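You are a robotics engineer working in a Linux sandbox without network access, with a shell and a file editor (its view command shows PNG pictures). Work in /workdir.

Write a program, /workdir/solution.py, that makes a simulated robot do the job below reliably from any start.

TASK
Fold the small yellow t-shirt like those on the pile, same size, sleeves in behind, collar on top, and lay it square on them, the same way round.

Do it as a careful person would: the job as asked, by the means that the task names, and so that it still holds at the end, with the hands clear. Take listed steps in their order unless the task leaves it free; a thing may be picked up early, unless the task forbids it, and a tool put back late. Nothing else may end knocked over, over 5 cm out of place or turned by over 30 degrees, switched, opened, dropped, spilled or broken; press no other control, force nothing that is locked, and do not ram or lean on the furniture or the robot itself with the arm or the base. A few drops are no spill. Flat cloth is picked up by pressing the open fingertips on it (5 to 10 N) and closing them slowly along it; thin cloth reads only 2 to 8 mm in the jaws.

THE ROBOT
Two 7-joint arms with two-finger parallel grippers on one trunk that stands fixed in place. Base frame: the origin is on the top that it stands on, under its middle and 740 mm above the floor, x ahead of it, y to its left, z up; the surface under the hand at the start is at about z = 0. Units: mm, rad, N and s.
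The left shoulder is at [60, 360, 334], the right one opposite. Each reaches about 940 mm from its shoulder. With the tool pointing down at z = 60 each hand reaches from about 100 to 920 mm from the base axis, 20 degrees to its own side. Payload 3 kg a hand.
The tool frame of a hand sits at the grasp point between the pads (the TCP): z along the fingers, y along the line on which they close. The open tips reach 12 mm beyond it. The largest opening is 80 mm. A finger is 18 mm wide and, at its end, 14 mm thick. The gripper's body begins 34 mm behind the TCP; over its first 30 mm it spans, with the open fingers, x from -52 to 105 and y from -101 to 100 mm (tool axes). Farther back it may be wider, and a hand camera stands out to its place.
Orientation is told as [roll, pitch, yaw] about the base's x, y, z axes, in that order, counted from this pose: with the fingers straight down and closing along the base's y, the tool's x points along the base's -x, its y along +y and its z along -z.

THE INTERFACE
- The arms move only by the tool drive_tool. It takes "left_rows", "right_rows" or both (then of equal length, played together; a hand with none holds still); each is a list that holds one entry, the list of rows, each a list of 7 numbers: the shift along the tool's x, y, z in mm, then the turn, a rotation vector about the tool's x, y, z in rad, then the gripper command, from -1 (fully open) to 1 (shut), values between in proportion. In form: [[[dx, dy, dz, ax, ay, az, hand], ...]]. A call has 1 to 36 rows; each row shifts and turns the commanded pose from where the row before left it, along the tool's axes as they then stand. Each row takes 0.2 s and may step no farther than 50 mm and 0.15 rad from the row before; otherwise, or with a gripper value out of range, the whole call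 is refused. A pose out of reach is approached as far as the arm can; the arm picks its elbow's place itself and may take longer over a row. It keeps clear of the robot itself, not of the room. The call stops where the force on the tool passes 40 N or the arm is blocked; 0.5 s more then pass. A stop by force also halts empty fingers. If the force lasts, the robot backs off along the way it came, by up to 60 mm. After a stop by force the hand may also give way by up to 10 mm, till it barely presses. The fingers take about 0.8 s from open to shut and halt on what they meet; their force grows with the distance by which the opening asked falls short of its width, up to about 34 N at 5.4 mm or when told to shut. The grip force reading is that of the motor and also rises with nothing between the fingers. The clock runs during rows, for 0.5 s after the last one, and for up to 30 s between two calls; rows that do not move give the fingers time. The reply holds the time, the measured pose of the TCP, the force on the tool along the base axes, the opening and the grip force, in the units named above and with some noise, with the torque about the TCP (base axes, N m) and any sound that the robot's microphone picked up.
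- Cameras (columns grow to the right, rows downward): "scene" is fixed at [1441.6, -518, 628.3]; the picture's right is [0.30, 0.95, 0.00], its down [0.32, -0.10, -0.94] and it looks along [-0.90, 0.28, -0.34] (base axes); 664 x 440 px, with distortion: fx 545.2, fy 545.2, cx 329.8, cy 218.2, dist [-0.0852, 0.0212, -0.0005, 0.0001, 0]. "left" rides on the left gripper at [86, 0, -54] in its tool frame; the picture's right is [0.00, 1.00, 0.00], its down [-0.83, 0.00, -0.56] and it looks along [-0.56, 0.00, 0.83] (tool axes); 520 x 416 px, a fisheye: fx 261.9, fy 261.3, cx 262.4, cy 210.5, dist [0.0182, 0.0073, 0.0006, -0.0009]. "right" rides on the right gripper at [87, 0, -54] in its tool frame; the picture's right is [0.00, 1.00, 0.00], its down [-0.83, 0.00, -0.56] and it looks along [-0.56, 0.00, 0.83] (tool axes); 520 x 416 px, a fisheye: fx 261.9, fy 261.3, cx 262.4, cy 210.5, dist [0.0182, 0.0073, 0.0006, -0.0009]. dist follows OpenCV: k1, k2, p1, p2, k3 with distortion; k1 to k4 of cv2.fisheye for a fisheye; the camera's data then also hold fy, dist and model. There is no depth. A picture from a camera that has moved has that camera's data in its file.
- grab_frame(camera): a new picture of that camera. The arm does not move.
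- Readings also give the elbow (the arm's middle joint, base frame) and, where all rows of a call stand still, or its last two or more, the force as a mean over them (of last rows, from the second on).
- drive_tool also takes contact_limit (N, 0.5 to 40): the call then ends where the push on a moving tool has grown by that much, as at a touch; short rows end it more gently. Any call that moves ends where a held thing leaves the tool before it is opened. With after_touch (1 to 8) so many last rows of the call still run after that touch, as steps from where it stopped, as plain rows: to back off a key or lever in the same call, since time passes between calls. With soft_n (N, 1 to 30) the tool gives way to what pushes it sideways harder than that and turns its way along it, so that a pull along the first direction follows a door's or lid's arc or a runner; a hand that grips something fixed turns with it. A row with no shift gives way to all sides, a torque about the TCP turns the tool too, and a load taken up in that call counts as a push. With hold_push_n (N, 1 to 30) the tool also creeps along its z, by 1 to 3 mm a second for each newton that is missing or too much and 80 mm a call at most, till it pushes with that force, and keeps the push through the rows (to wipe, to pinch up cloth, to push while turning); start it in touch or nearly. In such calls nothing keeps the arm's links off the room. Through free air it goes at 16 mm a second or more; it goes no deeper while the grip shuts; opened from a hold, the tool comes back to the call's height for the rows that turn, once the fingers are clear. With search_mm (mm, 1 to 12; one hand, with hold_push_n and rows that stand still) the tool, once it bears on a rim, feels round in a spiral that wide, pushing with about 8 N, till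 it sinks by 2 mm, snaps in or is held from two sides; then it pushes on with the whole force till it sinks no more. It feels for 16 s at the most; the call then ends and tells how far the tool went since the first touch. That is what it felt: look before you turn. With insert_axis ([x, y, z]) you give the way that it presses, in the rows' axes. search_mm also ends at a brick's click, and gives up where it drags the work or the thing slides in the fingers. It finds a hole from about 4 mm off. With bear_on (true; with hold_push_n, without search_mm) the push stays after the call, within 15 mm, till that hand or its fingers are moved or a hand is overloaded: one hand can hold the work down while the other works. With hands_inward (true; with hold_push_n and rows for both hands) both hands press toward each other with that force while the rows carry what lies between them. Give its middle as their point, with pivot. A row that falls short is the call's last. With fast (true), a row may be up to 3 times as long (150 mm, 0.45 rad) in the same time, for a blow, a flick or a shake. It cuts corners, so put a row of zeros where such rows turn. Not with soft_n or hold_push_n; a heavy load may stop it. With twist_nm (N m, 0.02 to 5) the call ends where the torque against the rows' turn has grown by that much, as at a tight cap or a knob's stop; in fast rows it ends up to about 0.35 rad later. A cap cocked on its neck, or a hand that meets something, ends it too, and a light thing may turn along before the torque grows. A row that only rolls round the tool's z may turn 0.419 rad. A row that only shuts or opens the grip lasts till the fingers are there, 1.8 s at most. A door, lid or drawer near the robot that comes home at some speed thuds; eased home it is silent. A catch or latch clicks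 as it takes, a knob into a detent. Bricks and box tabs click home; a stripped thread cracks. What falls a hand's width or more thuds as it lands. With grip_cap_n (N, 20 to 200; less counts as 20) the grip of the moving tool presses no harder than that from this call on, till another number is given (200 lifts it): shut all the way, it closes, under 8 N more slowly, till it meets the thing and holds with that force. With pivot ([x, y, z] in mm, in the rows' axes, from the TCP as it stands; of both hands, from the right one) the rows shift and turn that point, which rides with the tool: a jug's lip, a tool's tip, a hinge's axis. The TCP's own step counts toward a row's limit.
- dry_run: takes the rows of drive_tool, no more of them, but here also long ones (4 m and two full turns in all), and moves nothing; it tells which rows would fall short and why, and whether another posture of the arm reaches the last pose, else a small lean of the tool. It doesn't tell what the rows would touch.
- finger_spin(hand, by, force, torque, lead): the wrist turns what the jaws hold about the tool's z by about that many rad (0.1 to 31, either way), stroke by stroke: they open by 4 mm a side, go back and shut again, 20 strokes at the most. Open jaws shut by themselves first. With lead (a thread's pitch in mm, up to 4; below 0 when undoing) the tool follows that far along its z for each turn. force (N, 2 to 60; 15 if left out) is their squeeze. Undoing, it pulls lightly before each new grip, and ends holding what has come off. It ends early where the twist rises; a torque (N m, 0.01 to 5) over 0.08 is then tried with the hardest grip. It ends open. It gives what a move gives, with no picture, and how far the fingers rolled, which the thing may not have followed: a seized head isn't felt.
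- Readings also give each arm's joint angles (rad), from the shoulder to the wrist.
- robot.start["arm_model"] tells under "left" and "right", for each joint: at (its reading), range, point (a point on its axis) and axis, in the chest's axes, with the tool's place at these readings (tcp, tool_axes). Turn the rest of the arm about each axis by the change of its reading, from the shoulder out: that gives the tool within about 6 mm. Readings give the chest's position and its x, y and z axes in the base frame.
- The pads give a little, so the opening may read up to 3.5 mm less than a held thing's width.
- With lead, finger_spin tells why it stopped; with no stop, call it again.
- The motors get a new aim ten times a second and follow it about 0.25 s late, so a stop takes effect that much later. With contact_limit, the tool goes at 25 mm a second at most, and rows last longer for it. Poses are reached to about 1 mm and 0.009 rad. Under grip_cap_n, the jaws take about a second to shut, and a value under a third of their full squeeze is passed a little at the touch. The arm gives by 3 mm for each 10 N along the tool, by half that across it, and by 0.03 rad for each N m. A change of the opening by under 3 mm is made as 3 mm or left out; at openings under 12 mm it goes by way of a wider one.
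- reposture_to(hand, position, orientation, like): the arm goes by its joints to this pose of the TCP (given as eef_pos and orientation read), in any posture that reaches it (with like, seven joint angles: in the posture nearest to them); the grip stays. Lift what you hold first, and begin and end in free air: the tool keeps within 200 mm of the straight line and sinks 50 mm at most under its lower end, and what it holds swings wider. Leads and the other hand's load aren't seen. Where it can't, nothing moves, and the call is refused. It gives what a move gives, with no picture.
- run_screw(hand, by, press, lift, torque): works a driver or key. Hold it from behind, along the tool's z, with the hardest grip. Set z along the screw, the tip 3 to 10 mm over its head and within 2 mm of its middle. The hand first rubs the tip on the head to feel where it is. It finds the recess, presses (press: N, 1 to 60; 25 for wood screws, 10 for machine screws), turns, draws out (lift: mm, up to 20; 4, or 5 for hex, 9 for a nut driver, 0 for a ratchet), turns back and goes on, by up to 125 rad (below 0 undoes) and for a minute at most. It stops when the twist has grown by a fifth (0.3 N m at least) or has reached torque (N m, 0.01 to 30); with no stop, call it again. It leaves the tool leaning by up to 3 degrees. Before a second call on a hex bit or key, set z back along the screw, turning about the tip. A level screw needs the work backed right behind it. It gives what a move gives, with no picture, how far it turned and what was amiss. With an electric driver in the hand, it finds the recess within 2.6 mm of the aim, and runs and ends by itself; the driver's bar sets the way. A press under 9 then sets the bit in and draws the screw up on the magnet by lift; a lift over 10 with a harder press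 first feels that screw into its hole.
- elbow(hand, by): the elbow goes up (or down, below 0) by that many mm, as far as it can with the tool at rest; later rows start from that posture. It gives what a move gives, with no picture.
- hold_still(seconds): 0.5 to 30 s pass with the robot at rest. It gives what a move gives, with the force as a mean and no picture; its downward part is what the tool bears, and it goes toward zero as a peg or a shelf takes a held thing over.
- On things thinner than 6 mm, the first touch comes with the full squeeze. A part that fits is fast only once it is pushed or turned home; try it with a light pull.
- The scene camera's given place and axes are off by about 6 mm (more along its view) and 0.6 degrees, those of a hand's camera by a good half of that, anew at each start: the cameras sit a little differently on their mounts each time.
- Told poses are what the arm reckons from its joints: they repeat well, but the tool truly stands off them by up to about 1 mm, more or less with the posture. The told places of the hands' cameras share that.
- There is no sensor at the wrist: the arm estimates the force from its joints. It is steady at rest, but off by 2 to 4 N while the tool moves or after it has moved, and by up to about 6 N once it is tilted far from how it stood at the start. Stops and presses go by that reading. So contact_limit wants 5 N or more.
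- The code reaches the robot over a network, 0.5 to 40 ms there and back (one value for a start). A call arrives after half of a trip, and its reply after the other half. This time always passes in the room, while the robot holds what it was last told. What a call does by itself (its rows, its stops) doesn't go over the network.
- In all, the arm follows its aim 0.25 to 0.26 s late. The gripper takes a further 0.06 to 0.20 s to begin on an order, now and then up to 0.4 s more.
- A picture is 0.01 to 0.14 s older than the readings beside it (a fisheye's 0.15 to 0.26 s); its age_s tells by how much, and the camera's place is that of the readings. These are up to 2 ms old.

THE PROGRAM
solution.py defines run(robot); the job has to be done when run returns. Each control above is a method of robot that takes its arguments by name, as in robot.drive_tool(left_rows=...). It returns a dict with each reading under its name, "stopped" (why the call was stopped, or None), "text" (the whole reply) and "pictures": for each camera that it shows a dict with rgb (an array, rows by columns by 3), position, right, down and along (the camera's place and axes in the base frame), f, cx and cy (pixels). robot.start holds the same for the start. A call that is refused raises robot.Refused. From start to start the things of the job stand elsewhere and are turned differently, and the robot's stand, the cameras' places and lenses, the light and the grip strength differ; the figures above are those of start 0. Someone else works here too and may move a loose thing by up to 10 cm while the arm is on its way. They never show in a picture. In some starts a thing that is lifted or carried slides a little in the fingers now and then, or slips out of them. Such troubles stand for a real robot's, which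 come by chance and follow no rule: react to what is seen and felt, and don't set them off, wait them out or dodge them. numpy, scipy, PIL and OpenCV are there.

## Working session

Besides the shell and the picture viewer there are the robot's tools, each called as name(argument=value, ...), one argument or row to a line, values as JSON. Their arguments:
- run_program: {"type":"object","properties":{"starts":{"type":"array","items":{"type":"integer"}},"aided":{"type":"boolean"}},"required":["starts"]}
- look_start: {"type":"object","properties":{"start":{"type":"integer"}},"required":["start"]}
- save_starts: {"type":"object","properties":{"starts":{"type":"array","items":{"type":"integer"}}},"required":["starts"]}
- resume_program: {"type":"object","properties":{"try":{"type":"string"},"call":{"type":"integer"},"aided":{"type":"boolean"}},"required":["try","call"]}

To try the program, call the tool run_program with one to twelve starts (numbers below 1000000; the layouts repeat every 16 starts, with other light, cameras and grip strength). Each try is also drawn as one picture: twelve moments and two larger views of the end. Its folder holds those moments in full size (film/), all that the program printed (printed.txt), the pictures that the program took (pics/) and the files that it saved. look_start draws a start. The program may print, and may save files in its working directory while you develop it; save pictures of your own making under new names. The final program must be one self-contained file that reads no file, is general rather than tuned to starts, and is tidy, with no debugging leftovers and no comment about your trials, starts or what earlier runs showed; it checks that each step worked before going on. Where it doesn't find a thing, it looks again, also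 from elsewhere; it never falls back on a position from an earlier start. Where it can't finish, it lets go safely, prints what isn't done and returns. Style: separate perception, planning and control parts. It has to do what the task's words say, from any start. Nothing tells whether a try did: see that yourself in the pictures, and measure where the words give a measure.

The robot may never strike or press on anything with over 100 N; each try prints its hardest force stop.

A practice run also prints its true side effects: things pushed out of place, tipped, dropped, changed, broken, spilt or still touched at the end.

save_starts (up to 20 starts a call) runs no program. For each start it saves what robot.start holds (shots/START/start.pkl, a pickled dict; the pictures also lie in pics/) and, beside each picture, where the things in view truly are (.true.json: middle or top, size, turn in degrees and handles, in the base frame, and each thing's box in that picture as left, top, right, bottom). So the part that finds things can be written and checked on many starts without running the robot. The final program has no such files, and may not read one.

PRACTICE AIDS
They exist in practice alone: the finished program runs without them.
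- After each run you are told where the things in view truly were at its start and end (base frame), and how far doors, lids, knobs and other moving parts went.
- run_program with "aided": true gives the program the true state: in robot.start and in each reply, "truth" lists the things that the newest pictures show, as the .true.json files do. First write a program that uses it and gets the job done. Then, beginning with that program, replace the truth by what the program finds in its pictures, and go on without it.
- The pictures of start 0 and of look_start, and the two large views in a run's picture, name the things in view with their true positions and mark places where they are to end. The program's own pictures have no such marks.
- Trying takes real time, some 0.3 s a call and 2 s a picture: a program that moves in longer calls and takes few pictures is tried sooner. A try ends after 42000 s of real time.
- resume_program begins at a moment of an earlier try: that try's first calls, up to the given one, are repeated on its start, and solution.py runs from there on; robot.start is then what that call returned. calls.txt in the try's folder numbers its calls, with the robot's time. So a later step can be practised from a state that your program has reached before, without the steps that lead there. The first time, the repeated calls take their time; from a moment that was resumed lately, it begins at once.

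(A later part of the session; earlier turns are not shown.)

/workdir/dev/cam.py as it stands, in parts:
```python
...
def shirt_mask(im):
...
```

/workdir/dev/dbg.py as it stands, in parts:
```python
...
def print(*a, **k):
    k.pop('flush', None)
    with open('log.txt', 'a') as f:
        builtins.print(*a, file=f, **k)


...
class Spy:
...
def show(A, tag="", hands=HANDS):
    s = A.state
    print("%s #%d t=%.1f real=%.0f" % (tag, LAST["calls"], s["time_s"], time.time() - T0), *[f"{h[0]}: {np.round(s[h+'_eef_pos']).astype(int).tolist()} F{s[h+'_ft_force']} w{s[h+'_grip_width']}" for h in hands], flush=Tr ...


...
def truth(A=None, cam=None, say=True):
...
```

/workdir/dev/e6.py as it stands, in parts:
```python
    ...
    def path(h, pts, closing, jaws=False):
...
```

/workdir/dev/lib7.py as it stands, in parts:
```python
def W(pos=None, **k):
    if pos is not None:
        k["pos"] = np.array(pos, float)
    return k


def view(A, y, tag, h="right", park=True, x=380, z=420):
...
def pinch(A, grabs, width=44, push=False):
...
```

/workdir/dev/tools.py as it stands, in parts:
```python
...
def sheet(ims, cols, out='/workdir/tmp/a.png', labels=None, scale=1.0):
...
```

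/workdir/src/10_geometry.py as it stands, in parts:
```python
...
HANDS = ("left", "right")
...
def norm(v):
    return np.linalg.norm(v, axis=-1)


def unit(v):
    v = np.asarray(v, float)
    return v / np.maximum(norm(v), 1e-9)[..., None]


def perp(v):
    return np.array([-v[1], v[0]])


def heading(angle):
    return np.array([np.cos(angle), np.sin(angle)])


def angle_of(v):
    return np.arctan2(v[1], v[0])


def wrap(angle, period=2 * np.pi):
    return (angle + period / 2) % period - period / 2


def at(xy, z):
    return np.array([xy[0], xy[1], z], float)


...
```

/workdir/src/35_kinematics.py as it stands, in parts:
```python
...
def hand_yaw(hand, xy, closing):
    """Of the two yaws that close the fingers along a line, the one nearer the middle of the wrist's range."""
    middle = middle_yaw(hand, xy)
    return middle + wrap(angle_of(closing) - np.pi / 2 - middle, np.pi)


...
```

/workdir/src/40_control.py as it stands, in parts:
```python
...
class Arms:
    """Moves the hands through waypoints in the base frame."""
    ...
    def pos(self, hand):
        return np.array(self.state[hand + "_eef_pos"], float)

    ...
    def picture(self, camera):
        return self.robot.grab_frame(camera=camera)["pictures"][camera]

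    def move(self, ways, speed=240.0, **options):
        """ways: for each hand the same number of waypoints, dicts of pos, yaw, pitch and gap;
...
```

```bash
cd /workdir; cat dev/cam.py dev/dbg.py dev/lib7.py dev/e7.py dev/b.sh dev/build.py dev/fake.py dev/views.py dev/tools.py dev/pics.py
```

```text
def project(pic, pts):
    d = np.asarray(pts, float) - pic["position"]
    x, y, z = d @ pic["right"], d @ pic["down"], d @ pic["along"]
    k = pic["dist"]
    if pic["model"] == "fisheye":
        r = np.maximum(np.hypot(x, y), 1e-9)
        t = np.arctan2(r, z)
        s = t * (1 + k[0] * t**2 + k[1] * t**4 + k[2] * t**6 + k[3] * t**8) / r
        u, v = x * s, y * s
        ok = t < 1.04
    else:
        a, b = x / np.maximum(z, 1e-6), y / np.maximum(z, 1e-6)
        r2 = a * a + b * b
        ok = (z > 1) & (r2 < 1.5)
        r2 = np.minimum(r2, 1.5)
        s = 1 + k[0] * r2 + k[1] * r2**2 + k[4] * r2**3
        u = a * s + 2 * k[2] * a * b + k[3] * (r2 + 2 * a * a)
        v = b * s + k[2] * (r2 + 2 * b * b) + 2 * k[3] * a * b
    return np.stack([np.where(ok, u * pic["f"] + pic["cx"], -99), np.where(ok, v * pic["fy"] + pic["cy"], -99)], -1)


def rays(pic, px):
    px = np.asarray(px, float).reshape(-1, 1, 2)
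    K = np.array([[pic["f"], 0, pic["cx"]], [0, pic["fy"], pic["cy"]], [0, 0, 1]])
    undo = cv2.fisheye.undistortPoints if pic["model"] == "fisheye" else cv2.undistortPoints
    n = undo(px, K, np.asarray(pic["dist"], float)).reshape(-1, 2)
    d = n[:, :1] * pic["right"] + n[:, 1:] * pic["down"] + pic["along"]
    return d / np.linalg.norm(d, axis=1, keepdims=True)


BOX, RES = (-40, 640, -900, 800), 2.0


def ortho(pic, z=0.0, box=BOX, res=RES):
    X, Y = np.meshgrid(np.arange(box[0], box[1], res), np.arange(box[2], box[3], res), indexing="ij")
    uv = project(pic, np.stack([X, Y, np.full_like(X, z)], -1)).astype(np.float32)
    return cv2.remap(pic["rgb"], uv[..., 0], uv[..., 1], cv2.INTER_LINEAR)


def to_mm(rc):
    return np.asarray(rc, float) * RES + [BOX[0], BOX[2]]


def to_cell(xy):
    return (np.asarray(xy, float) - [BOX[0], BOX[2]]) / RES


def largest(mask):
    lab, n = ndimage.label(mask)
    if n == 0:
        return mask
    return lab == 1 + np.argmax(np.bincount(lab.ravel())[1:])


def shirt_mask(im):
    R, G, B = np.moveaxis(cv2.GaussianBlur(im.astype(np.float32), (0, 0), 0.8) + 4, -1, 0)
    warm, green = (G - B) / (G + B), (G - R) / (G + R)
    core = largest(ndimage.binary_opening((warm > 0.2) & (green < 0.03) & (green > -0.22), iterations=1))
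    near = ndimage.distance_transform_edt(~core)
    m = core | ((warm > 0.14) & (near <= 2)) | ((warm > 0.05) & (green > 0.04) & (near < 25))
    return ndimage.binary_fill_holes(largest(m))


def outline(mask):
    c = max(cv2.findContours(mask.astype(np.uint8), cv2.RETR_EXTERNAL, cv2.CHAIN_APPROX_NONE)[0], key=len)
    return to_mm(c[:, 0, ::-1])


def inward(mask, p, r=45):
    pts = to_mm(np.argwhere(mask))
    return unit(pts[np.linalg.norm(pts - p, axis=1) < r].mean(0) - p)


def tips(mask, r=40):
    """Convex corners of the outline, the sharpest first: (point, share of a disc round it that is cloth)."""
    c = outline(mask)
    k = cv2.getStructuringElement(cv2.MORPH_ELLIPSE, (2 * int(r / RES) + 1,) * 2).astype(np.float32)
    fill = cv2.filter2D(mask.astype(np.float32), -1, k / k.sum(), borderType=cv2.BORDER_CONSTANT)
    f = fill[tuple(np.round(to_cell(c)).astype(int).T)]
    out = []
    for i in np.argsort(f):
        if f[i] < 0.42 and all(np.linalg.norm(c[i] - p) > r for p, _ in out):
            out.append((c[i], float(f[i])))
    return out


import time, pickle, os
T0 = time.time()
import builtins


def print(*a, **k):
    k.pop('flush', None)
    with open('log.txt', 'a') as f:
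        builtins.print(*a, file=f, **k)


LAST = {"truth": None, "calls": 0, "corners": None, "shot": 0}
MODEL = '''MODELHERE'''


class Spy:
    def __init__(self, robot):
        self._r = robot
        self.Refused = robot.Refused
        self.start = dict(robot.start)
        if "arm_model" not in self.start:
            import json
            self.start["arm_model"] = json.loads(MODEL)

    def __getattr__(self, name):
        f = getattr(self._r, name)

        def call(**kw):
            r = f(**kw)
            LAST["calls"] += 1
            if "time_s" in r:
                LAST["t"] = r["time_s"]
            if name == "grab_frame":
                LAST["truth"] = r.get("truth")
            if name in ("elbow", "reposture_to"):
                h = kw["hand"]
                print("   ~", name, h, "t", r["time_s"], np.round(r[h + "_joint angles"], 1).tolist(), flush=True)
            if r.get("stopped") and not ("contact_limit" in kw and "as was asked" in r["stopped"]):
                print("   !! #%d" % LAST["calls"], r["stopped"][:120], r["left_eef_pos"], r["right_eef_pos"], flush=True)
            for h in HANDS:
                if h + "_elbow" in r and name == "drive_tool" and r[h + "_elbow"][0] < -145:
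                    print("   !! elbow", h, r[h + "_elbow"], flush=True)
            return r
        return call


_drive = Arms.drive


def drive(self, poses, **o):
    want = {h: p[-1][0] for h, p in poses.items()}
    ok = _drive(self, poses, **o)
    if not ok and not self.state["stopped"] and not o:
        print("   !! short #%d" % LAST["calls"], {h: (want[h].round().tolist(), self.pos(h).round().tolist(), np.round(self.state[h + "_joint angles"], 1).tolist()) for h in want}, flush=True)
    return ok


Arms.drive = drive


def show(A, tag="", hands=HANDS):
    s = A.state
    print("%s #%d t=%.1f real=%.0f" % (tag, LAST["calls"], s["time_s"], time.time() - T0), *[f"{h[0]}: {np.round(s[h+'_eef_pos']).astype(int).tolist()} F{s[h+'_ft_force']} w{s[h+'_grip_width']}" for h in hands], flush=True)


def start_id(robot):
    table = {654: 0, 436: 1, 537: 2, 554: 3, 553: 4, 357: 6, 556: 8, 573: 9, 549: 10, 437: 11, 620: 12, 488: 13, 600: 14, 435: 15}
    p = robot.start["left_eef_pos"]
    if round(p[0]) in (484, 485):
        return 5 if p[1] < 100 else 7
    return table.get(round(p[0]), 0)


def truth(A=None, cam=None, say=True):
    if cam:
        A.picture(cam)
    for t in LAST["truth"] or []:
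        if "yellow" in t["name"]:
            if say:
                print("   truth", np.round(t["own_corners"]).astype(int).tolist(), "neck", np.round(t["neck"]).astype(int).tolist(), "open", t["lies_open"], "top", t["top_z"], flush=True)
            return np.array(t["own_corners"] + [t["neck"]])


def snap(im, tag, mask=None, marks=(), corners=None, lines=()):
    im = im.copy()
    if mask is not None and mask.any():
        cv2.drawContours(im, cv2.findContours(mask.astype(np.uint8), cv2.RETR_EXTERNAL, cv2.CHAIN_APPROX_NONE)[0], -1, (255, 255, 255), 1)
    cell = lambda p: tuple(int(round(v)) for v in to_cell(p[:2])[::-1])
    for p in marks:
        cv2.circle(im, cell(p), 4, (255, 0, 0), 2)
    for l in lines:
        cv2.polylines(im, [np.array([cell(p) for p in l])], True, (255, 0, 255), 1)
    if corners is not None:
        for p, n in zip(corners, ("H1", "H2", "S1", "S2", "N")):
            cv2.circle(im, cell(p), 2, (0, 0, 0), -1)
            cv2.putText(im, n, cell(p), 0, 0.4, (0, 0, 0), 1)
    LAST["shot"] += 1
    cv2.imwrite("v%02d_%s.png" % (LAST["shot"], tag), im[:, :, ::-1])


def W(pos=None, **k):
    if pos is not None:
        k["pos"] = np.array(pos, float)
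    return k


def view(A, y, tag, h="right", park=True, x=380, z=420):
    ways = {h: [W((x, y, z), yaw=0, pitch=0.3, gap=OPEN)]}
    if park:
        o = OTHER[h]
        ways[o] = [W((400, max(360, y + 380) if o == "left" else min(-420, y - 380), 380), yaw=0, pitch=0.3, gap=OPEN)]
    A.move(ways)
    for k in ways:
        A.straighten(k)
    im = ortho(A.picture(h), 4)
    m = shirt_mask(im)
    snap(im, tag, m, corners=truth())
    return m


def pinch(A, grabs, width=44, push=False):
    A.move({h: [W(at(p, 130), yaw=hand_yaw(h, p, c), pitch=0, gap=width), W(at(p, 34))] for h, (p, c) in grabs.items()})
    for h, (p, c) in grabs.items():
        A.move({h: [W(at(p, 8))]}, speed=25, contact_limit=6)
    show(A, "touch", grabs)
    if push:
        A.stay(grabs, [width / 2, 0, 0], hold_push_n=7)
    else:
        A.move({h: [W(A.aim[h][0] - [0, 0, 1.0]), W(gap=width / 2), W(gap=0)] for h in grabs})
    show(A, "shut", grabs)


def tip_grab(m, p, along):
    u = inward(m, p)
    return (p + u * (10 if along else 20), u if along else perp(u))


def farthest(m, p):
    c = outline(m)
    return c[np.argmax(norm(c - p[:2]))]


def run(robot):
    sid = start_id(robot)
    A = Arms(Spy(robot))
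    var = [1, 4, 6, 11, 13, 15].index(sid)
    along = var % 2
    m = view(A, 150, "start", "left")
    c = outline(m)
    p0 = c[np.argmin(c[:, 0])] if var < 4 else c[np.argmax(c[:, 0])]
    A.move({"left": [W((400, 520, 380))]})
    pinch(A, {"right": tip_grab(m, p0, 0)})
    x = 330
    A.move({"right": [W(at(A.pos("right"), 300)), W((x, 200, 540), yaw=0.8), W((x, 200, 520)), W((x, -250, 70))]})
    m = view(A, 80, "trail1", "left", False)
    p1 = farthest(m, A.pos("right"))
    pinch(A, {"left": tip_grab(m, p1, along)})
    A.move({"right": [W(gap=50), W((x, -300, 150)), W((400, -620, 350))], "left": [W(), W(at(A.pos("left"), 150)), W((x, 0, 600), yaw=-0.8)]})
    A.move({"left": [W((x, -220, 600))]})
    show(A, "hang", ["left"]); truth(A, "scene")
    A.move({"left": [W((x, 280, 80))]})
    m = view(A, -120, "trail2", "right", False)
    p2 = farthest(m, A.pos("left"))
    L = norm(at(p2, 0) - A.pos("left")) - 20
    print("L", L)
    pinch(A, {"right": tip_grab(m, p2, along)})
    d = (L - 40) / 2
    A.move({"left": [W((380, d, 430), yaw=0 if along else -1.57)], "right": [W((380, -d, 430), yaw=0 if along else 1.57)]})
    show(A, "up")
    f0 = A.force("right")[1] - A.force("left")[1]
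    for i in range(8):
        d += 6
        A.move({"left": [W((380, d, 430))], "right": [W((380, -d, 430))]})
        show(A, "stretch")
        if A.force("right")[1] - A.force("left")[1] - f0 > 8:
            break
    truth(A, "scene"); A.picture("left")
    d -= 4
    A.move({h: [W((440, s * d, 380)), W((440, s * d, 330)), W((230, s * d, 100)), W((250, s * d, 30)), W(gap=50), W((280, s * d, 160))] for h, s in (("left", 1), ("right", -1))})
    m = view(A, 0, "diag", "right", z=480)
    show(A)
cd /workdir; python3 dev/build.py src/10_geometry.py dev/cam.py src/35_kinematics.py src/40_control.py dev/dbg.py dev/lib7.py "$@"; date
import sys, json, pickle
model = json.dumps(pickle.load(open('/workdir/shots/0/start.pkl', 'rb'))['arm_model'])
open('/workdir/solution.py', 'w').write(''.join(open(f).read() for f in sys.argv[1:]).replace('MODELHERE', model))
compile(open('/workdir/solution.py').read(), 's', 'exec')
# kinematic stand-in for the robot, to catch coding errors before a real try
import pickle, sys, os
exec(open('/workdir/solution.py').read())
class Fake:
    class Refused(Exception): pass
    def __init__(s, sid):
        s.start = pickle.load(open(f'/workdir/shots/{sid}/start.pkl', 'rb')); s.st = dict(s.start); s.sid = sid
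        s.cmd = {h: (np.array(s.st[h + '_eef_pos']), rpy(*s.st[h + '_orientation'])) for h in HANDS}
    def drive_tool(s, **kw):
        for h in HANDS:
            p, R = s.cmd[h]; rows = kw.get(h + '_rows', [[]])[0]; assert len(rows) <= 36
            for r in np.array(rows):
                assert norm(r[:3]) <= 50 * (3 if kw.get('fast') else 1) and norm(r[3:6]) <= .15 * (3 if kw.get('fast') else 1)
                p, R = p + R @ r[:3], R @ Rotation.from_rotvec(r[3:6]).as_matrix()
                s.st[h + '_grip_width'] = max(4.0, 40 * (1 - r[6]))
            s.cmd[h] = p, R
            C = Chain(s.start['arm_model'][h], np.array([0, 0, 334.]))
            q = np.array(s.st[h + '_joint angles'])
            P0 = np.array(s.st[h + '_eef_pos']); R0 = rpy(*s.st[h + '_orientation']); t = turn_between(R0, R)
            for k in np.r_[np.linspace(0, 1, 40), 1, 1, 1]:
                x, f, pts, ax = C.forward(q); J = np.vstack([np.cross(ax, x - pts).T / 1000, ax.T])
                e = np.r_[(P0 + (p - P0) * k - x) / 1000, f @ turn_between(f, R0 @ Rotation.from_rotvec(t * k).as_matrix())]
                q = q + J.T @ np.linalg.solve(J @ J.T + 1e-4 * np.eye(6), e)
            s.st.update({h + '_eef_pos': p.round(1).tolist(), h + '_orientation': Rotation.from_matrix(R @ DOWN).as_euler('xyz').tolist(), h + '_joint angles': q.tolist(), h + '_elbow': pts[3].round().tolist()})
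        s.st['time_s'] = round(s.st['time_s'] + 0.5 + 0.2 * max(len(kw.get(h + '_rows', [[]])[0]) for h in HANDS), 1)
        return dict(s.st)
    def elbow(s, **k): return dict(s.st)
    def hold_still(s, **k): return dict(s.st)
    def reposture_to(s, **k): return dict(s.st)
    def grab_frame(s, camera):
        import glob, json
        f = glob.glob(f'/workdir/runs/00[45]_start{s.sid}/pics/*{camera}.png'); f = sorted(f)[-1]
        d = json.load(open(f[:-3] + 'json'))
        for k in ('position', 'right', 'down', 'along', 'dist'): d[k] = np.array(d[k], float)
        d['rgb'] = cv2.imread(f)[:, :, ::-1].copy()
        return {'pictures': {camera: d}}
os.chdir('/workdir/tmp')
run(Fake(int(sys.argv[1])))
import sys
exec(open('/workdir/dev/tools.py').read())
# usage: views.py RUN [scale] [first] [last] [starts]
scale = float(sys.argv[2]) if len(sys.argv) > 2 else 1
lo = int(sys.argv[3]) if len(sys.argv) > 3 else 1
hi = int(sys.argv[4]) if len(sys.argv) > 4 else 99
runs = sorted(sum([glob.glob('/workdir/runs/' + r + '_*') for r in sys.argv[1].split(',')], []), key=lambda r: (r.split('/')[-1][:3], int(r.split('start')[-1])))
if len(sys.argv) > 5: runs = [r for r in runs if r.split('start')[-1] in sys.argv[5].split(',')]
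rows = []
for r in runs:
    row = []
    for f in sorted(glob.glob(r + '/v[0-9]*.png')):
        if lo <= int(os.path.basename(f)[1:3]) <= hi:
            im = cv2.imread(f)[:, :, ::-1]
            if im.shape[1] == int((BOX[3] - BOX[2]) / RES):
                m = shirt_mask(im); c = int(np.clip((np.ptp(np.nonzero(m)[1]) // 2 + np.nonzero(m)[1].min()) if m.any() else 400, 175, im.shape[1] - 175))
                im = im[30:310, c - 175:c + 175]
            row.append((np.ascontiguousarray(im), r.split('start')[-1] + ':' + os.path.basename(f)[1:-4]))
    rows.append(row)
n = max(map(len, rows))
if len(rows) == 1 or n <= 2:
    flat = sum(rows, []); cols = min(len(flat), 4)
else:
    flat = sum([r + [(np.zeros((4, 4, 3), np.uint8), '')] * (n - len(r)) for r in rows], []); cols = n
sheet([f[0] for f in flat], cols, labels=[f[1] for f in flat], scale=scale)
import json, glob, os, sys, pickle
exec(open('/workdir/dev/base.py').read()); exec(open('/workdir/dev/cam.py').read())
def load(path):
    path = path.replace('.png', '').replace('.json', '')
    d = json.load(open(path + '.json'))
    for k in ('position', 'right', 'down', 'along', 'dist'): d[k] = np.array(d[k], float)
    d['rgb'] = cv2.imread(path + '.png')[:, :, ::-1].copy()
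    return d
def sheet(ims, cols, out='/workdir/tmp/a.png', labels=None, scale=1.0):
    ims = [cv2.resize(i, None, fx=scale, fy=scale, interpolation=cv2.INTER_AREA if scale < 1 else cv2.INTER_CUBIC) if scale != 1 else i for i in ims]
    H = max(i.shape[0] for i in ims); W = max(i.shape[1] for i in ims)
    rows = -(-len(ims) // cols)
    S = np.zeros((rows * H, cols * W, 3), np.uint8)
    for n, i in enumerate(ims):
        r, c = divmod(n, cols)
        if i.ndim == 2: i = np.dstack([i] * 3)
        S[r * H:r * H + i.shape[0], c * W:c * W + i.shape[1]] = i
        if labels: cv2.putText(S, str(labels[n]), (c * W + 4, r * H + 16), 0, 0.55, (255, 0, 0), 2)
    cv2.imwrite(out, S[:, :, ::-1])
def grid(im, box, res, step=100):
    im = im.copy()
    for x in range(int(np.ceil(box[0] / step)) * step, box[1], step):
        r = int((x - box[0]) / res); im[r, ::3] = 255; cv2.putText(im, str(x), (2, r - 2), 0, 0.35, (255, 255, 255), 1)
    for y in range(int(np.ceil(box[2] / step)) * step, box[3], step):
        c = int((y - box[2]) / res); im[::3, c] = 255; cv2.putText(im, str(y), (c + 2, im.shape[0] - 4), 0, 0.35, (255, 255, 255), 1)
    return im
def lastrun(n=-1):
    return sorted(glob.glob('/workdir/runs/*'))[n]
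import sys
exec(open('/workdir/dev/tools.py').read())
run = lastrun() if len(sys.argv) < 2 or sys.argv[1] == '-' else glob.glob('/workdir/runs/' + sys.argv[1] + '*')[0]
cols = int(sys.argv[2]) if len(sys.argv) > 2 else 3
scale = float(sys.argv[3]) if len(sys.argv) > 3 else 0.75
lo = int(sys.argv[4]) if len(sys.argv) > 4 else 1
hi = int(sys.argv[5]) if len(sys.argv) > 5 else 9999
f = [x for x in sorted(glob.glob(run + '/pics/*.png')) if lo <= int(os.path.basename(x).split('_')[0]) <= hi]
sheet([cv2.imread(x)[:, :, ::-1] for x in f], cols, labels=[os.path.basename(x)[:-4] for x in f], scale=scale)
print(run, len(f))
```

View /workdir/start0/pics/000_scene.png

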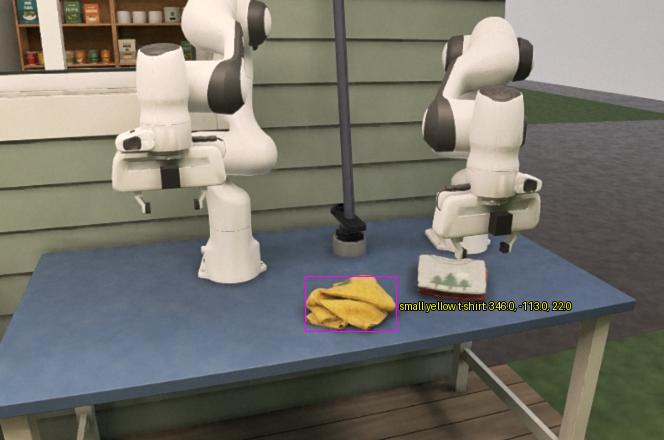

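```bash
cd /workdir; python3 dev/views.py 009 1.6 4 4 13; cat runs/009_start13/log.txt; cat runs/009_start13/calls.txt | tail -12; cat shots/0/pics/*scene.true.json 2>/dev/null | head -60; ls shots/0 shots/0/pics
```

```text
   truth [[327, 89, 3], [269, 68, 2], [250, 139, 1], [301, -47, 2]] neck [223, 45, 2] open 0.22 top 65.0
touch #5 t=10.4 real=14 r: [362, 72, 16] F[0.3, 1.0, 1.5] w44.0
shut #6 t=16.7 real=55 r: [362, 72, 16] F[0.2, 1.4, 2.6] w5.6
   truth [[314, -199, 47], [226, -138, 28], [315, 80, 6], [369, 38, 27]] neck [312, -1, 2] open 0.32 top 75.0
touch #11 t=32.5 real=141 l: [314, 62, 16] F[-2.0, 0.7, 2.3] w44.0
shut #12 t=39.0 real=180 l: [314, 62, 16] F[-1.2, 2.3, 4.3] w4.0
hang #14 t=46.0 real=216 l: [331, -220, 600] F[-1.6, 1.9, -2.9] w4.0
   truth [[367, -185, 114], [430, -257, 274], [318, -208, 590], [349, -275, 137]] neck [287, -205, 370] open 0.1 top 602.0
   truth [[357, -71, 2], [419, 68, 2], [315, 292, 85], [355, -153, 24]] neck [319, 80, 2] open 0.3 top 88.0
L 413.1552839340644
touch #20 t=59.3 real=285 r: [343, -126, 16] F[-0.6, 2.7, 2.5] w44.0
shut #21 t=62.1 real=302 r: [343, -126, 16] F[0.3, 0.6, 6.4] w4.7
up #22 t=64.8 real=320 l: [378, 188, 431] F[-2.4, 0.2, -1.0] w4.0 r: [382, -186, 429] F[-0.6, 1.7, -0.8] w4.3
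stretch #23 t=65.5 real=325 l: [378, 194, 431] F[-3.1, -0.4, -1.1] w4.0 r: [382, -192, 429] F[-0.6, 2.2, 0.1] w4.3
stretch #24 t=66.2 real=330 l: [378, 200, 430] F[-2.5, -1.5, 0.1] w4.0 r: [383, -198, 429] F[-1.3, 3.1, 0.0] w4.3
stretch #25 t=67.0 real=335 l: [378, 206, 430] F[-2.2, -0.6, 0.2] w4.0 r: [382, -204, 429] F[-1.1, 3.6, -0.9] w4.3
stretch #26 t=67.7 real=340 l: [378, 212, 431] F[-2.4, -0.2, 0.1] w4.0 r: [382, -210, 429] F[-1.4, 3.5, -0.4] w4.3
stretch #27 t=68.4 real=345 l: [378, 218, 430] F[-2.3, -1.7, 1.2] w4.0 r: [383, -216, 429] F[-1.2, 3.5, -0.3] w4.3
stretch #28 t=69.2 real=350 l: [378, 224, 430] F[-2.5, -2.2, 0.6] w4.0 r: [383, -222, 430] F[-1.4, 4.4, -1.7] w4.3
stretch #29 t=69.9 real=356 l: [378, 230, 430] F[-3.3, -2.5, 1.0] w4.0 r: [382, -228, 429] F[-0.8, 4.8, -0.6] w4.3
stretch #30 t=70.6 real=361 l: [377, 235, 430] F[-3.3, -4.1, 0.8] w4.0 r: [383, -233, 429] F[-0.5, 6.3, -1.2] w4.3
   truth [[396, -174, 135], [398, 113, 124], [377, 255, 426], [389, -261, 422]] neck [369, -14, 369] open 0.12 top 450.0
   truth [[427, -183, 2], [468, 115, 2], [264, 268, 13], [214, -196, 8]] neck [207, 33, 2] open 0.59 top 38.0
 #35 t=82.0 real=398 l: [398, 381, 379] F[-0.6, -0.6, -0.5] w80.0 r: [384, 1, 479] F[-0.8, -0.3, -1.2] w80.0
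24 66.2 s drive_tool
25 67.0 s drive_tool
26 67.7 s drive_tool
27 68.4 s drive_tool
28 69.2 s drive_tool
29 69.9 s drive_tool
30 70.6 s drive_tool
31 70.7 s grab_frame
32 70.7 s grab_frame
33 77.1 s drive_tool
34 82.0 s drive_tool
35 82.0 s grab_frame
{"time_s": 0.0, "things": [{"name": "small yellow t-shirt", "centre": [346.0, -113.0, 22.0], "corners": [[379.0, -237.0, 5.0], [458.0, -117.0, 15.0], [361.0, -19.0, 16.0], [236.0, -123.0, 11.0]], "top_z": 65.0, "own_corners": [[400.0, -99.0, 3.0], [341.0, -118.0, 2.0], [326.0, -46.0, 1.0], [368.0, -234.0, 2.0]], "lies_open": 0.22, "neck": [295.0, -138.0, 2.0], "box": [305, 276, 396, 331]}]}shots/0:
pics
start.pkl

shots/0/pics:
000_left.json
000_left.png
000_left.true.json
000_right.json
000_right.png
000_right.true.json
000_scene.json
000_scene.png
000_scene.true.json
```

View /workdir/tmp/a.png

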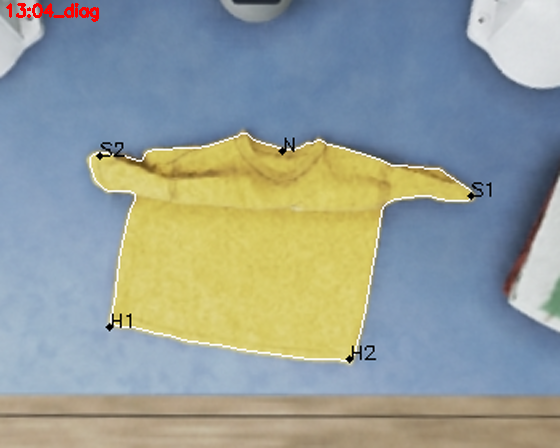

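```bash
cd /workdir; cat > dev/e8.py <<'EOF'


def run(robot):
    A = Arms(Spy(robot))
    T = truth(A, "right")
    h1, h2 = T[0, :2], T[1, :2]
    u = unit(h2 - h1); v = perp(u)   # v: toward the collar
    A.move({"left": [W((430, 300, 300), pitch=0)], "right": [W((420, -180, 300), pitch=0)]})
    pinch(A, {"right": (h1 + 14 * u + 12 * v, v), "left": (h2 - 14 * u + 12 * v, v)})
    d = norm(A.pos("left") - A.pos("right")) / 2
    print("d", d)
    both = lambda *pts: {h: [W((x, s * d, z), yaw=hand_yaw(h, (400, s * d), (1, 0)), **k) for x, z, k in pts] for h, s in (("left", 1), ("right", -1))}
    A.move(both((440, 120, {}), (330, 480, {})), speed=200)
    show(A, "up"); truth(A, "scene"); A.picture("left")
    for i in range(3):
        d += 3
        A.move(both((330, 480, {})))
        show(A, "stretch")
    d -= 5
    truth(A, "scene")
    A.move(both((200, 470, {}), (200, 400, {}), (330, 200, {}), (480, 40, {}), (485, 22, {}), (485, 22, {"gap": 40}), (485, 22, {}), (485, 22, {}), (485, 150, {})), speed=160)
    m = view(A, 0, "flat", "right", z=500, x=360)
    A.picture("scene")
    show(A)
EOF
bash dev/b.sh dev/e8.py
```

```text
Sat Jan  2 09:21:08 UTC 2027
```

resume_program(
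  try="009_start13",
  call=35,
  aided=true,
)

```text
start 13: the program ran to its end; ended at 120 s after 21 calls; force stops 0; side effects: none; picture: runs/010_start13/film.png
truly, at the start (base frame, mm): small yellow t-shirt middle [274.0, 73.0, 22.0], its own corners (two of the hem, then the upper outer ends) [[327.0, 89.0, 3.0], [269.0, 68.0, 2.0], [250.0, 139.0, 1.0], [301.0, -47.0, 2.0]], the middle of its top edge [223.0, 45.0, 2.0], 22% lying open; folded white t-shirt middle [333.0, 419.0, 31.0], turned 66.0 degrees; folded red t-shirt middle [328.0, 425.0, 10.0], turned 64.0 degrees
truly, at the end (base frame, mm): small yellow t-shirt middle [322.0, 19.0, 9.0], its own corners (two of the hem, then the upper outer ends) [[501.0, -155.0, 3.0], [496.0, 160.0, 1.0], [274.0, 182.0, 1.0], [195.0, -161.0, 4.0]], the middle of its top edge [155.0, 24.0, 2.0], 73% lying open; folded white t-shirt middle [333.0, 419.0, 31.0], turned 66.0 degrees; folded red t-shirt middle [328.0, 425.0, 10.0], turned 64.0 degrees
```

```bash
cd /workdir; cat runs/010_start13/log.txt; ls runs/010_start13 runs/010_start13/pics; cat > dev/q.py <<'EOF'
# usage: q.py RUNDIR cols scale file-or-pattern ...   (crops scene pictures to the work area, ortho views around the shirt)
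import sys
exec(open('/workdir/dev/tools.py').read())
runs = sorted(glob.glob('/workdir/runs/' + sys.argv[1] + '*'), key=lambda r: int(r.split('start')[-1]))
ims, labs = [], []
for run in runs:
  for pat in sys.argv[4:]:
    for f in sorted(glob.glob(run + '/' + pat + '.png')):
        im = cv2.imread(f)[:, :, ::-1]
        if f.endswith('scene.png'):
            im = cv2.resize(im[60:400, 130:555], None, fx=1.22, fy=1.22, interpolation=cv2.INTER_CUBIC)
        elif im.shape[1] == 850:
            m = shirt_mask(im); c = int(np.clip((np.ptp(np.nonzero(m)[1]) // 2 + np.nonzero(m)[1].min()) if m.any() else 400, 175, im.shape[1] - 175))
            im = cv2.resize(im[30:310, c - 175:c + 175], None, fx=1.48, fy=1.48, interpolation=cv2.INTER_CUBIC)
        ims.append(np.ascontiguousarray(im)); labs.append((run.split('start')[-1] + ':' if len(runs) > 1 else '') + os.path.basename(f)[:-4])
sheet(ims, int(sys.argv[2]), labels=labs, scale=float(sys.argv[3]))
EOF
python3 dev/q.py 010 2 1 'v*' 'pics/*scene' 'pics/*left'
```

```text
   truth [[427, -183, 2], [468, 115, 2], [264, 268, 13], [214, -196, 8]] neck [207, 33, 2] open 0.59 top 38.0
touch #5 t=92.3 real=505 r: [416, -167, 14] F[-0.2, 1.2, 1.4] w44.0 l: [453, 102, 16] F[-1.7, 0.9, 1.8] w44.0
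shut #6 t=99.0 real=546 r: [416, -166, 14] F[-1.0, 2.5, 3.4] w3.4 l: [453, 103, 16] F[-1.1, 0.6, 3.1] w4.3
d 135.73228245336477
up #7 t=102.4 real=569 l: [330, 136, 479] F[-1.2, 0.7, -0.7] w4.3 r: [329, -136, 480] F[-1.2, 1.1, -2.5] w3.1
   truth [[331, -150, 471], [331, 157, 463], [338, 173, 136], [271, -148, 135]] neck [309, 27, 70] open 0.14 top 486.0
stretch #10 t=103.2 real=574 l: [329, 139, 480] F[-1.8, 0.4, -0.1] w4.3 r: [330, -138, 479] F[-1.4, 2.2, -1.3] w3.1
stretch #11 t=103.9 real=578 l: [329, 142, 480] F[-1.9, 0.1, 0.2] w4.3 r: [330, -141, 479] F[-1.4, 2.7, -1.3] w3.1
stretch #12 t=104.6 real=582 l: [330, 145, 480] F[-1.8, -0.5, -0.1] w4.3 r: [330, -144, 479] F[-1.5, 3.3, -0.8] w3.1
   truth [[332, -159, 471], [331, 165, 464], [350, 181, 137], [276, -143, 135]] neck [331, 27, 71] open 0.11 top 486.0
   ~ elbow right t 107.0 [0.6, -0.8, 0.1, 2.4, 0.1, 1.5, -0.9]
   ~ elbow left t 109.1 [0.8, -0.9, 0.0, 2.4, 0.0, 1.6, -0.7]
   truth [[501, -155, 3], [496, 160, 1], [274, 182, 1], [195, -161, 4]] neck [155, 24, 2] open 0.73 top 55.0
 #21 t=119.4 real=645 l: [400, 381, 380] F[-0.5, -0.5, 0.2] w80.0 r: [360, 0, 500] F[-0.4, 0.1, -0.8] w80.0
runs/010_start13:
calls.txt
film
film.png
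log.txt
pics
printed.txt
solution.py
v01_flat.png

runs/010_start13/pics:
048_right.json
048_right.png
049_right.json
049_right.png
059_scene.json
059_scene.png
060_left.json
060_left.png
064_scene.json
064_scene.png
072_right.json
072_right.png
073_scene.json
073_scene.png
```

View /workdir/tmp/a.png

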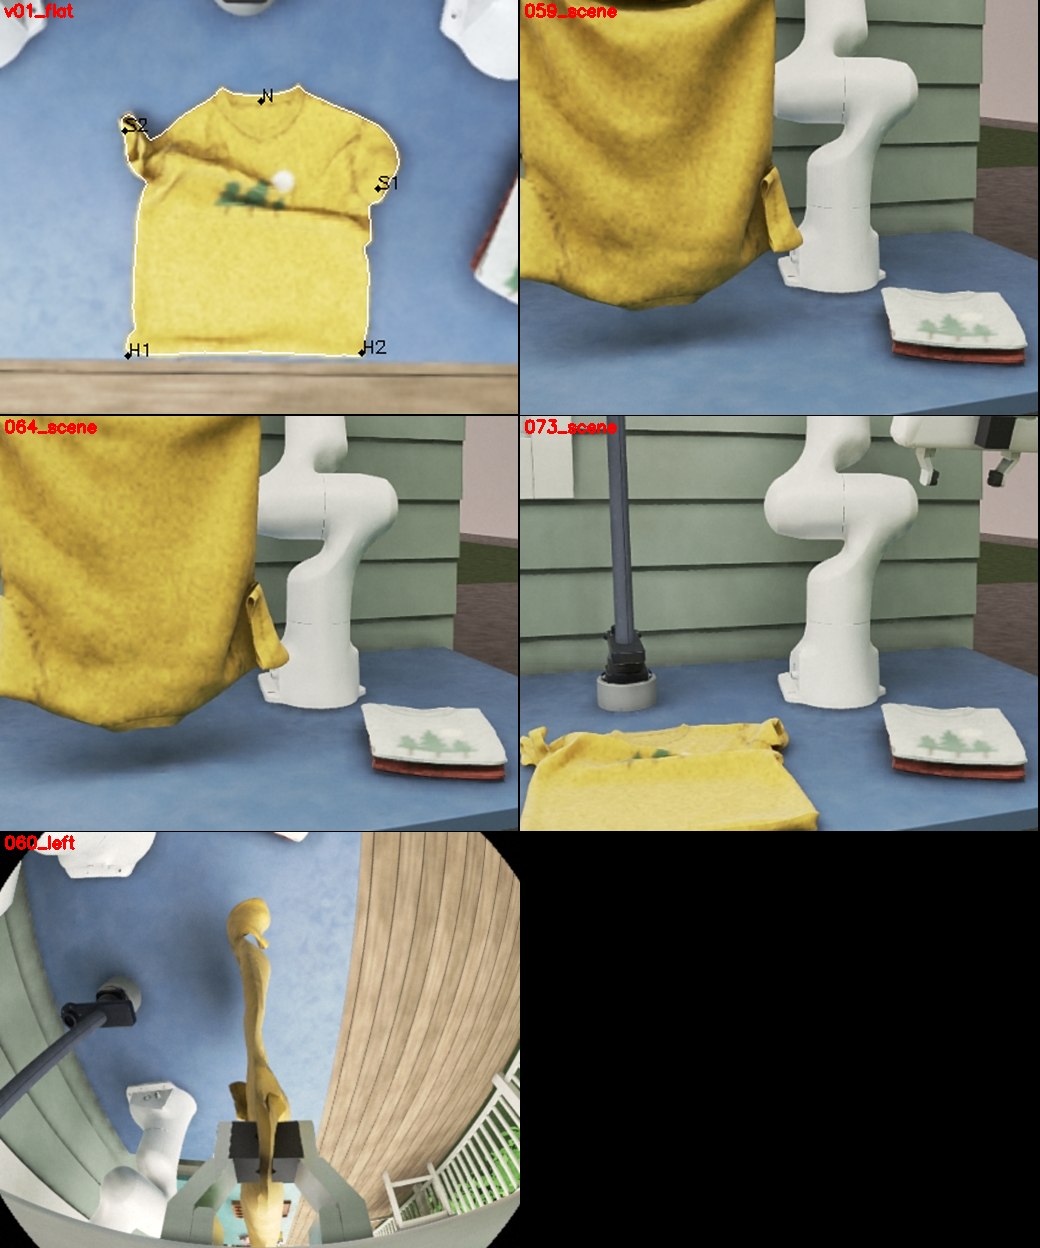

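```bash
cd /workdir; tail -2 runs/010_start13/calls.txt; cat >> dev/lib7.py <<'EOF'


def pair(A, pts, **o):
    """pts: (centre xy, direction right->left as angle, half distance, z left, z right, extras)"""
    v = A.aim["left"][0] - A.aim["right"][0]
    a0 = angle_of(v)
    ways = {"left": [], "right": []}
    for c, a, d, zl, zr, *k in pts:
        for h, s, z in (("left", 1, zl), ("right", -1, zr)):
            ways[h].append(W(at(np.array(c) + s * d * heading(a), z), yaw=A.yaw[h] + wrap(a - a0), **(k[0] if k else {})))
    return A.move(ways, **o)


def release(A, hands, gap=36, up=130):
    A.move({h: [W(gap=gap), W(), W(), W(A.aim[h][0] + [0, 0, 40], speed=100), W(A.aim[h][0] + [0, 0, up])] for h in hands})
EOF
cat > dev/e9.py <<'EOF'


def run(robot):
    A = Arms(Spy(robot))
    T = truth(A, "right")
    h1, s2 = T[0, :2], T[3, :2]
    gl, gr = h1 + [-16, 12], s2 + [6, -2]
    A.move({"right": [W((300, -330, 330), pitch=0)], "left": [W((520, 100, 300), pitch=0, yaw=-2)]})
    A.move({"right": [W(at(gr, 150), yaw=0.3, gap=44)], "left": [W(at(gl, 150), yaw=-np.pi, gap=44)]})
    pinch(A, {"right": (gr, heading(0.3 + np.pi / 2)), "left": (gl, (0, 1))})
    print(A.yaw)
    d = norm(A.pos("left") - A.pos("right")) / 2
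    c = (gl + gr) / 2
    pair(A, [(c + [20, 50], 0, d, 150, 200), ((400, -30), 0.5, d, 330, 400), ((430, 0), 1.1, d, 440, 520), ((450, 0), np.pi / 2, d, 450, 530)])
    show(A, "up"); truth(A, "scene")
    for i in range(4):
        d += 6
        pair(A, [((450, 0), np.pi / 2, d, 450, 530)])
        show(A, "stretch")
    truth(A, "scene"); A.picture("left")
    P = lambda x, z: {"left": W((x, d, z)), "right": W((x - (0 if z > 60 else 70), -d, z + (80 if z > 60 else 0)))}
    pts = [P(590, 430), P(590, 380), P(260, 70), P(170, 22)]
    A.move({h: [p[h] for p in pts] for h in HANDS}, speed=160)
    release(A, HANDS)
    m = view(A, 0, "flat", "right", z=500, x=360)
    A.picture("scene")
    show(A)
EOF
bash dev/b.sh dev/e9.py
```

```text
55 119.4 s grab_frame
56 119.5 s grab_frame
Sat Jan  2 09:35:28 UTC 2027
```

resume_program(
  try="010_start13",
  call=56,
  aided=true,
)

```text
start 13: the program ran to its end; ended at 162 s after 21 calls; force stops 0; side effects: none; picture: runs/011_start13/film.png
truly, at the start (base frame, mm): small yellow t-shirt middle [274.0, 73.0, 22.0], its own corners (two of the hem, then the upper outer ends) [[327.0, 89.0, 3.0], [269.0, 68.0, 2.0], [250.0, 139.0, 1.0], [301.0, -47.0, 2.0]], the middle of its top edge [223.0, 45.0, 2.0], 22% lying open; folded white t-shirt middle [333.0, 419.0, 31.0], turned 66.0 degrees; folded red t-shirt middle [328.0, 425.0, 10.0], turned 64.0 degrees
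truly, at the end (base frame, mm): small yellow t-shirt middle [425.0, -174.0, 4.0], its own corners (two of the hem, then the upper outer ends) [[504.0, -237.0, 18.0], [519.0, -158.0, -91.0], [550.0, -222.0, -110.0], [178.0, -190.0, 4.0]], the middle of its top edge [426.0, -135.0, 28.0], 32% lying open; folded white t-shirt middle [333.0, 419.0, 31.0], turned 66.0 degrees; folded red t-shirt middle [328.0, 425.0, 10.0], turned 64.0 degrees
```

```bash
cd /workdir; cat runs/011_start13/log.txt; python3 dev/q.py 011 2 1 'v*' 'pics/*scene' 'pics/*left'
```

```text
   truth [[501, -155, 3], [496, 160, 1], [274, 182, 1], [195, -161, 4]] neck [155, 24, 2] open 0.73 top 55.0
   !! short #3 {'right': ([201.0, -163.0, 150.0], [211.0, -180.0, 168.0], [0.6, -0.3, 0.3, 2.8, 0.1, 1.2, 0.6]), 'left': ([485.0, -143.0, 150.0], [492.0, -97.0, 174.0], [2.9, -1.4, -1.6, 1.8, -1.4, 1.5, -1.4])}
   !! short #4 {'right': ([201.0, -163.0, 34.0], [211.0, -178.0, 165.0], [0.6, -0.3, 0.3, 2.8, 0.1, 1.2, 0.6]), 'left': ([485.0, -143.0, 34.0], [493.0, -99.0, 172.0], [2.9, -1.4, -1.6, 1.8, -1.4, 1.5, -1.3])}
touch #6 t=137.5 real=174 r: [200, -165, 17] F[-1.2, 0.3, 2.7] w44.0 l: [493, -99, 172] F[-1.3, 0.9, -0.1] w44.0
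shut #7 t=139.4 real=182 r: [201, -164, 17] F[-3.0, 0.2, 5.4] w2.5 l: [494, -97, 171] F[-1.9, -0.4, 0.8] w0.0
{'left': np.float64(-2.768), 'right': np.float64(0.27009380353268786)}
   !! short #8 {'left': ([450.0, 169.0, 450.0], [495.0, -97.0, 171.0], [2.9, -1.4, -1.6, 1.8, -1.4, 1.5, -1.3]), 'right': ([450.0, -169.0, 530.0], [199.0, -152.0, 52.0], [0.5, 0.2, 0.3, 2.8, 0.4, 0.8, 0.2])}
up #8 t=140.2 real=187 l: [495, -97, 171] F[-2.1, -0.5, 0.6] w0.0 r: [199, -152, 52] F[-1.9, -0.1, -1.0] w2.5
   truth [[501, -155, 3], [496, 160, 1], [274, 182, 1], [198, -152, 40]] neck [155, 24, 2] open 0.73 top 58.0
stretch #10 t=144.5 real=210 l: [450, 175, 450] F[-1.3, 0.0, 0.3] w0.0 r: [452, -176, 529] F[-1.6, 0.5, -1.7] w2.5
stretch #11 t=145.2 real=214 l: [450, 180, 449] F[-1.7, -0.5, 0.8] w0.0 r: [451, -181, 529] F[-1.3, 2.1, -0.9] w2.5
stretch #12 t=146.0 real=218 l: [450, 186, 449] F[-1.1, -1.1, 0.6] w0.0 r: [451, -188, 530] F[-0.9, 2.3, -2.0] w2.5
stretch #13 t=146.7 real=222 l: [450, 192, 450] F[-0.5, -0.6, 0.9] w0.0 r: [452, -193, 530] F[-1.6, 2.6, -2.7] w2.5
   truth [[479, -213, 203], [406, -117, 38], [483, -220, 54], [451, -185, 520]] neck [493, -117, 293] open 0.11 top 537.0
   !! short #16 {'left': ([170.0, 193.0, 22.0], [231.0, 194.0, 52.0], [2.5, -1.1, -1.8, 2.7, -1.2, 1.6, 0.5]), 'right': ([100.0, -193.0, 22.0], [191.0, -193.0, 94.0], [0.9, 0.0, 0.2, 2.8, -0.4, 1.1, -0.2])}
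   !! short #17 {'left': ([231.0, 194.0, 182.0], [231.0, 194.0, 59.0], [2.5, -1.1, -1.8, 2.7, -1.2, 1.6, 0.5]), 'right': ([191.0, -193.0, 224.0], [192.0, -193.0, 104.0], [0.9, 0.0, 0.2, 2.8, -0.3, 1.1, -0.3])}
   ~ reposture_to left t 162.0 [-0.1, -0.5, 0.0, 2.4, -0.0, 1.5, -0.1]
   truth [[504, -237, 18], [519, -158, -91], [550, -222, -110], [178, -190, 4]] neck [426, -135, 28] open 0.32 top 44.0
 #21 t=162.0 real=278 l: [400, 381, 379] F[-1.1, 0.6, 1.4] w80.0 r: [359, 0, 501] F[-1.5, 0.6, -1.4] w80.0
```

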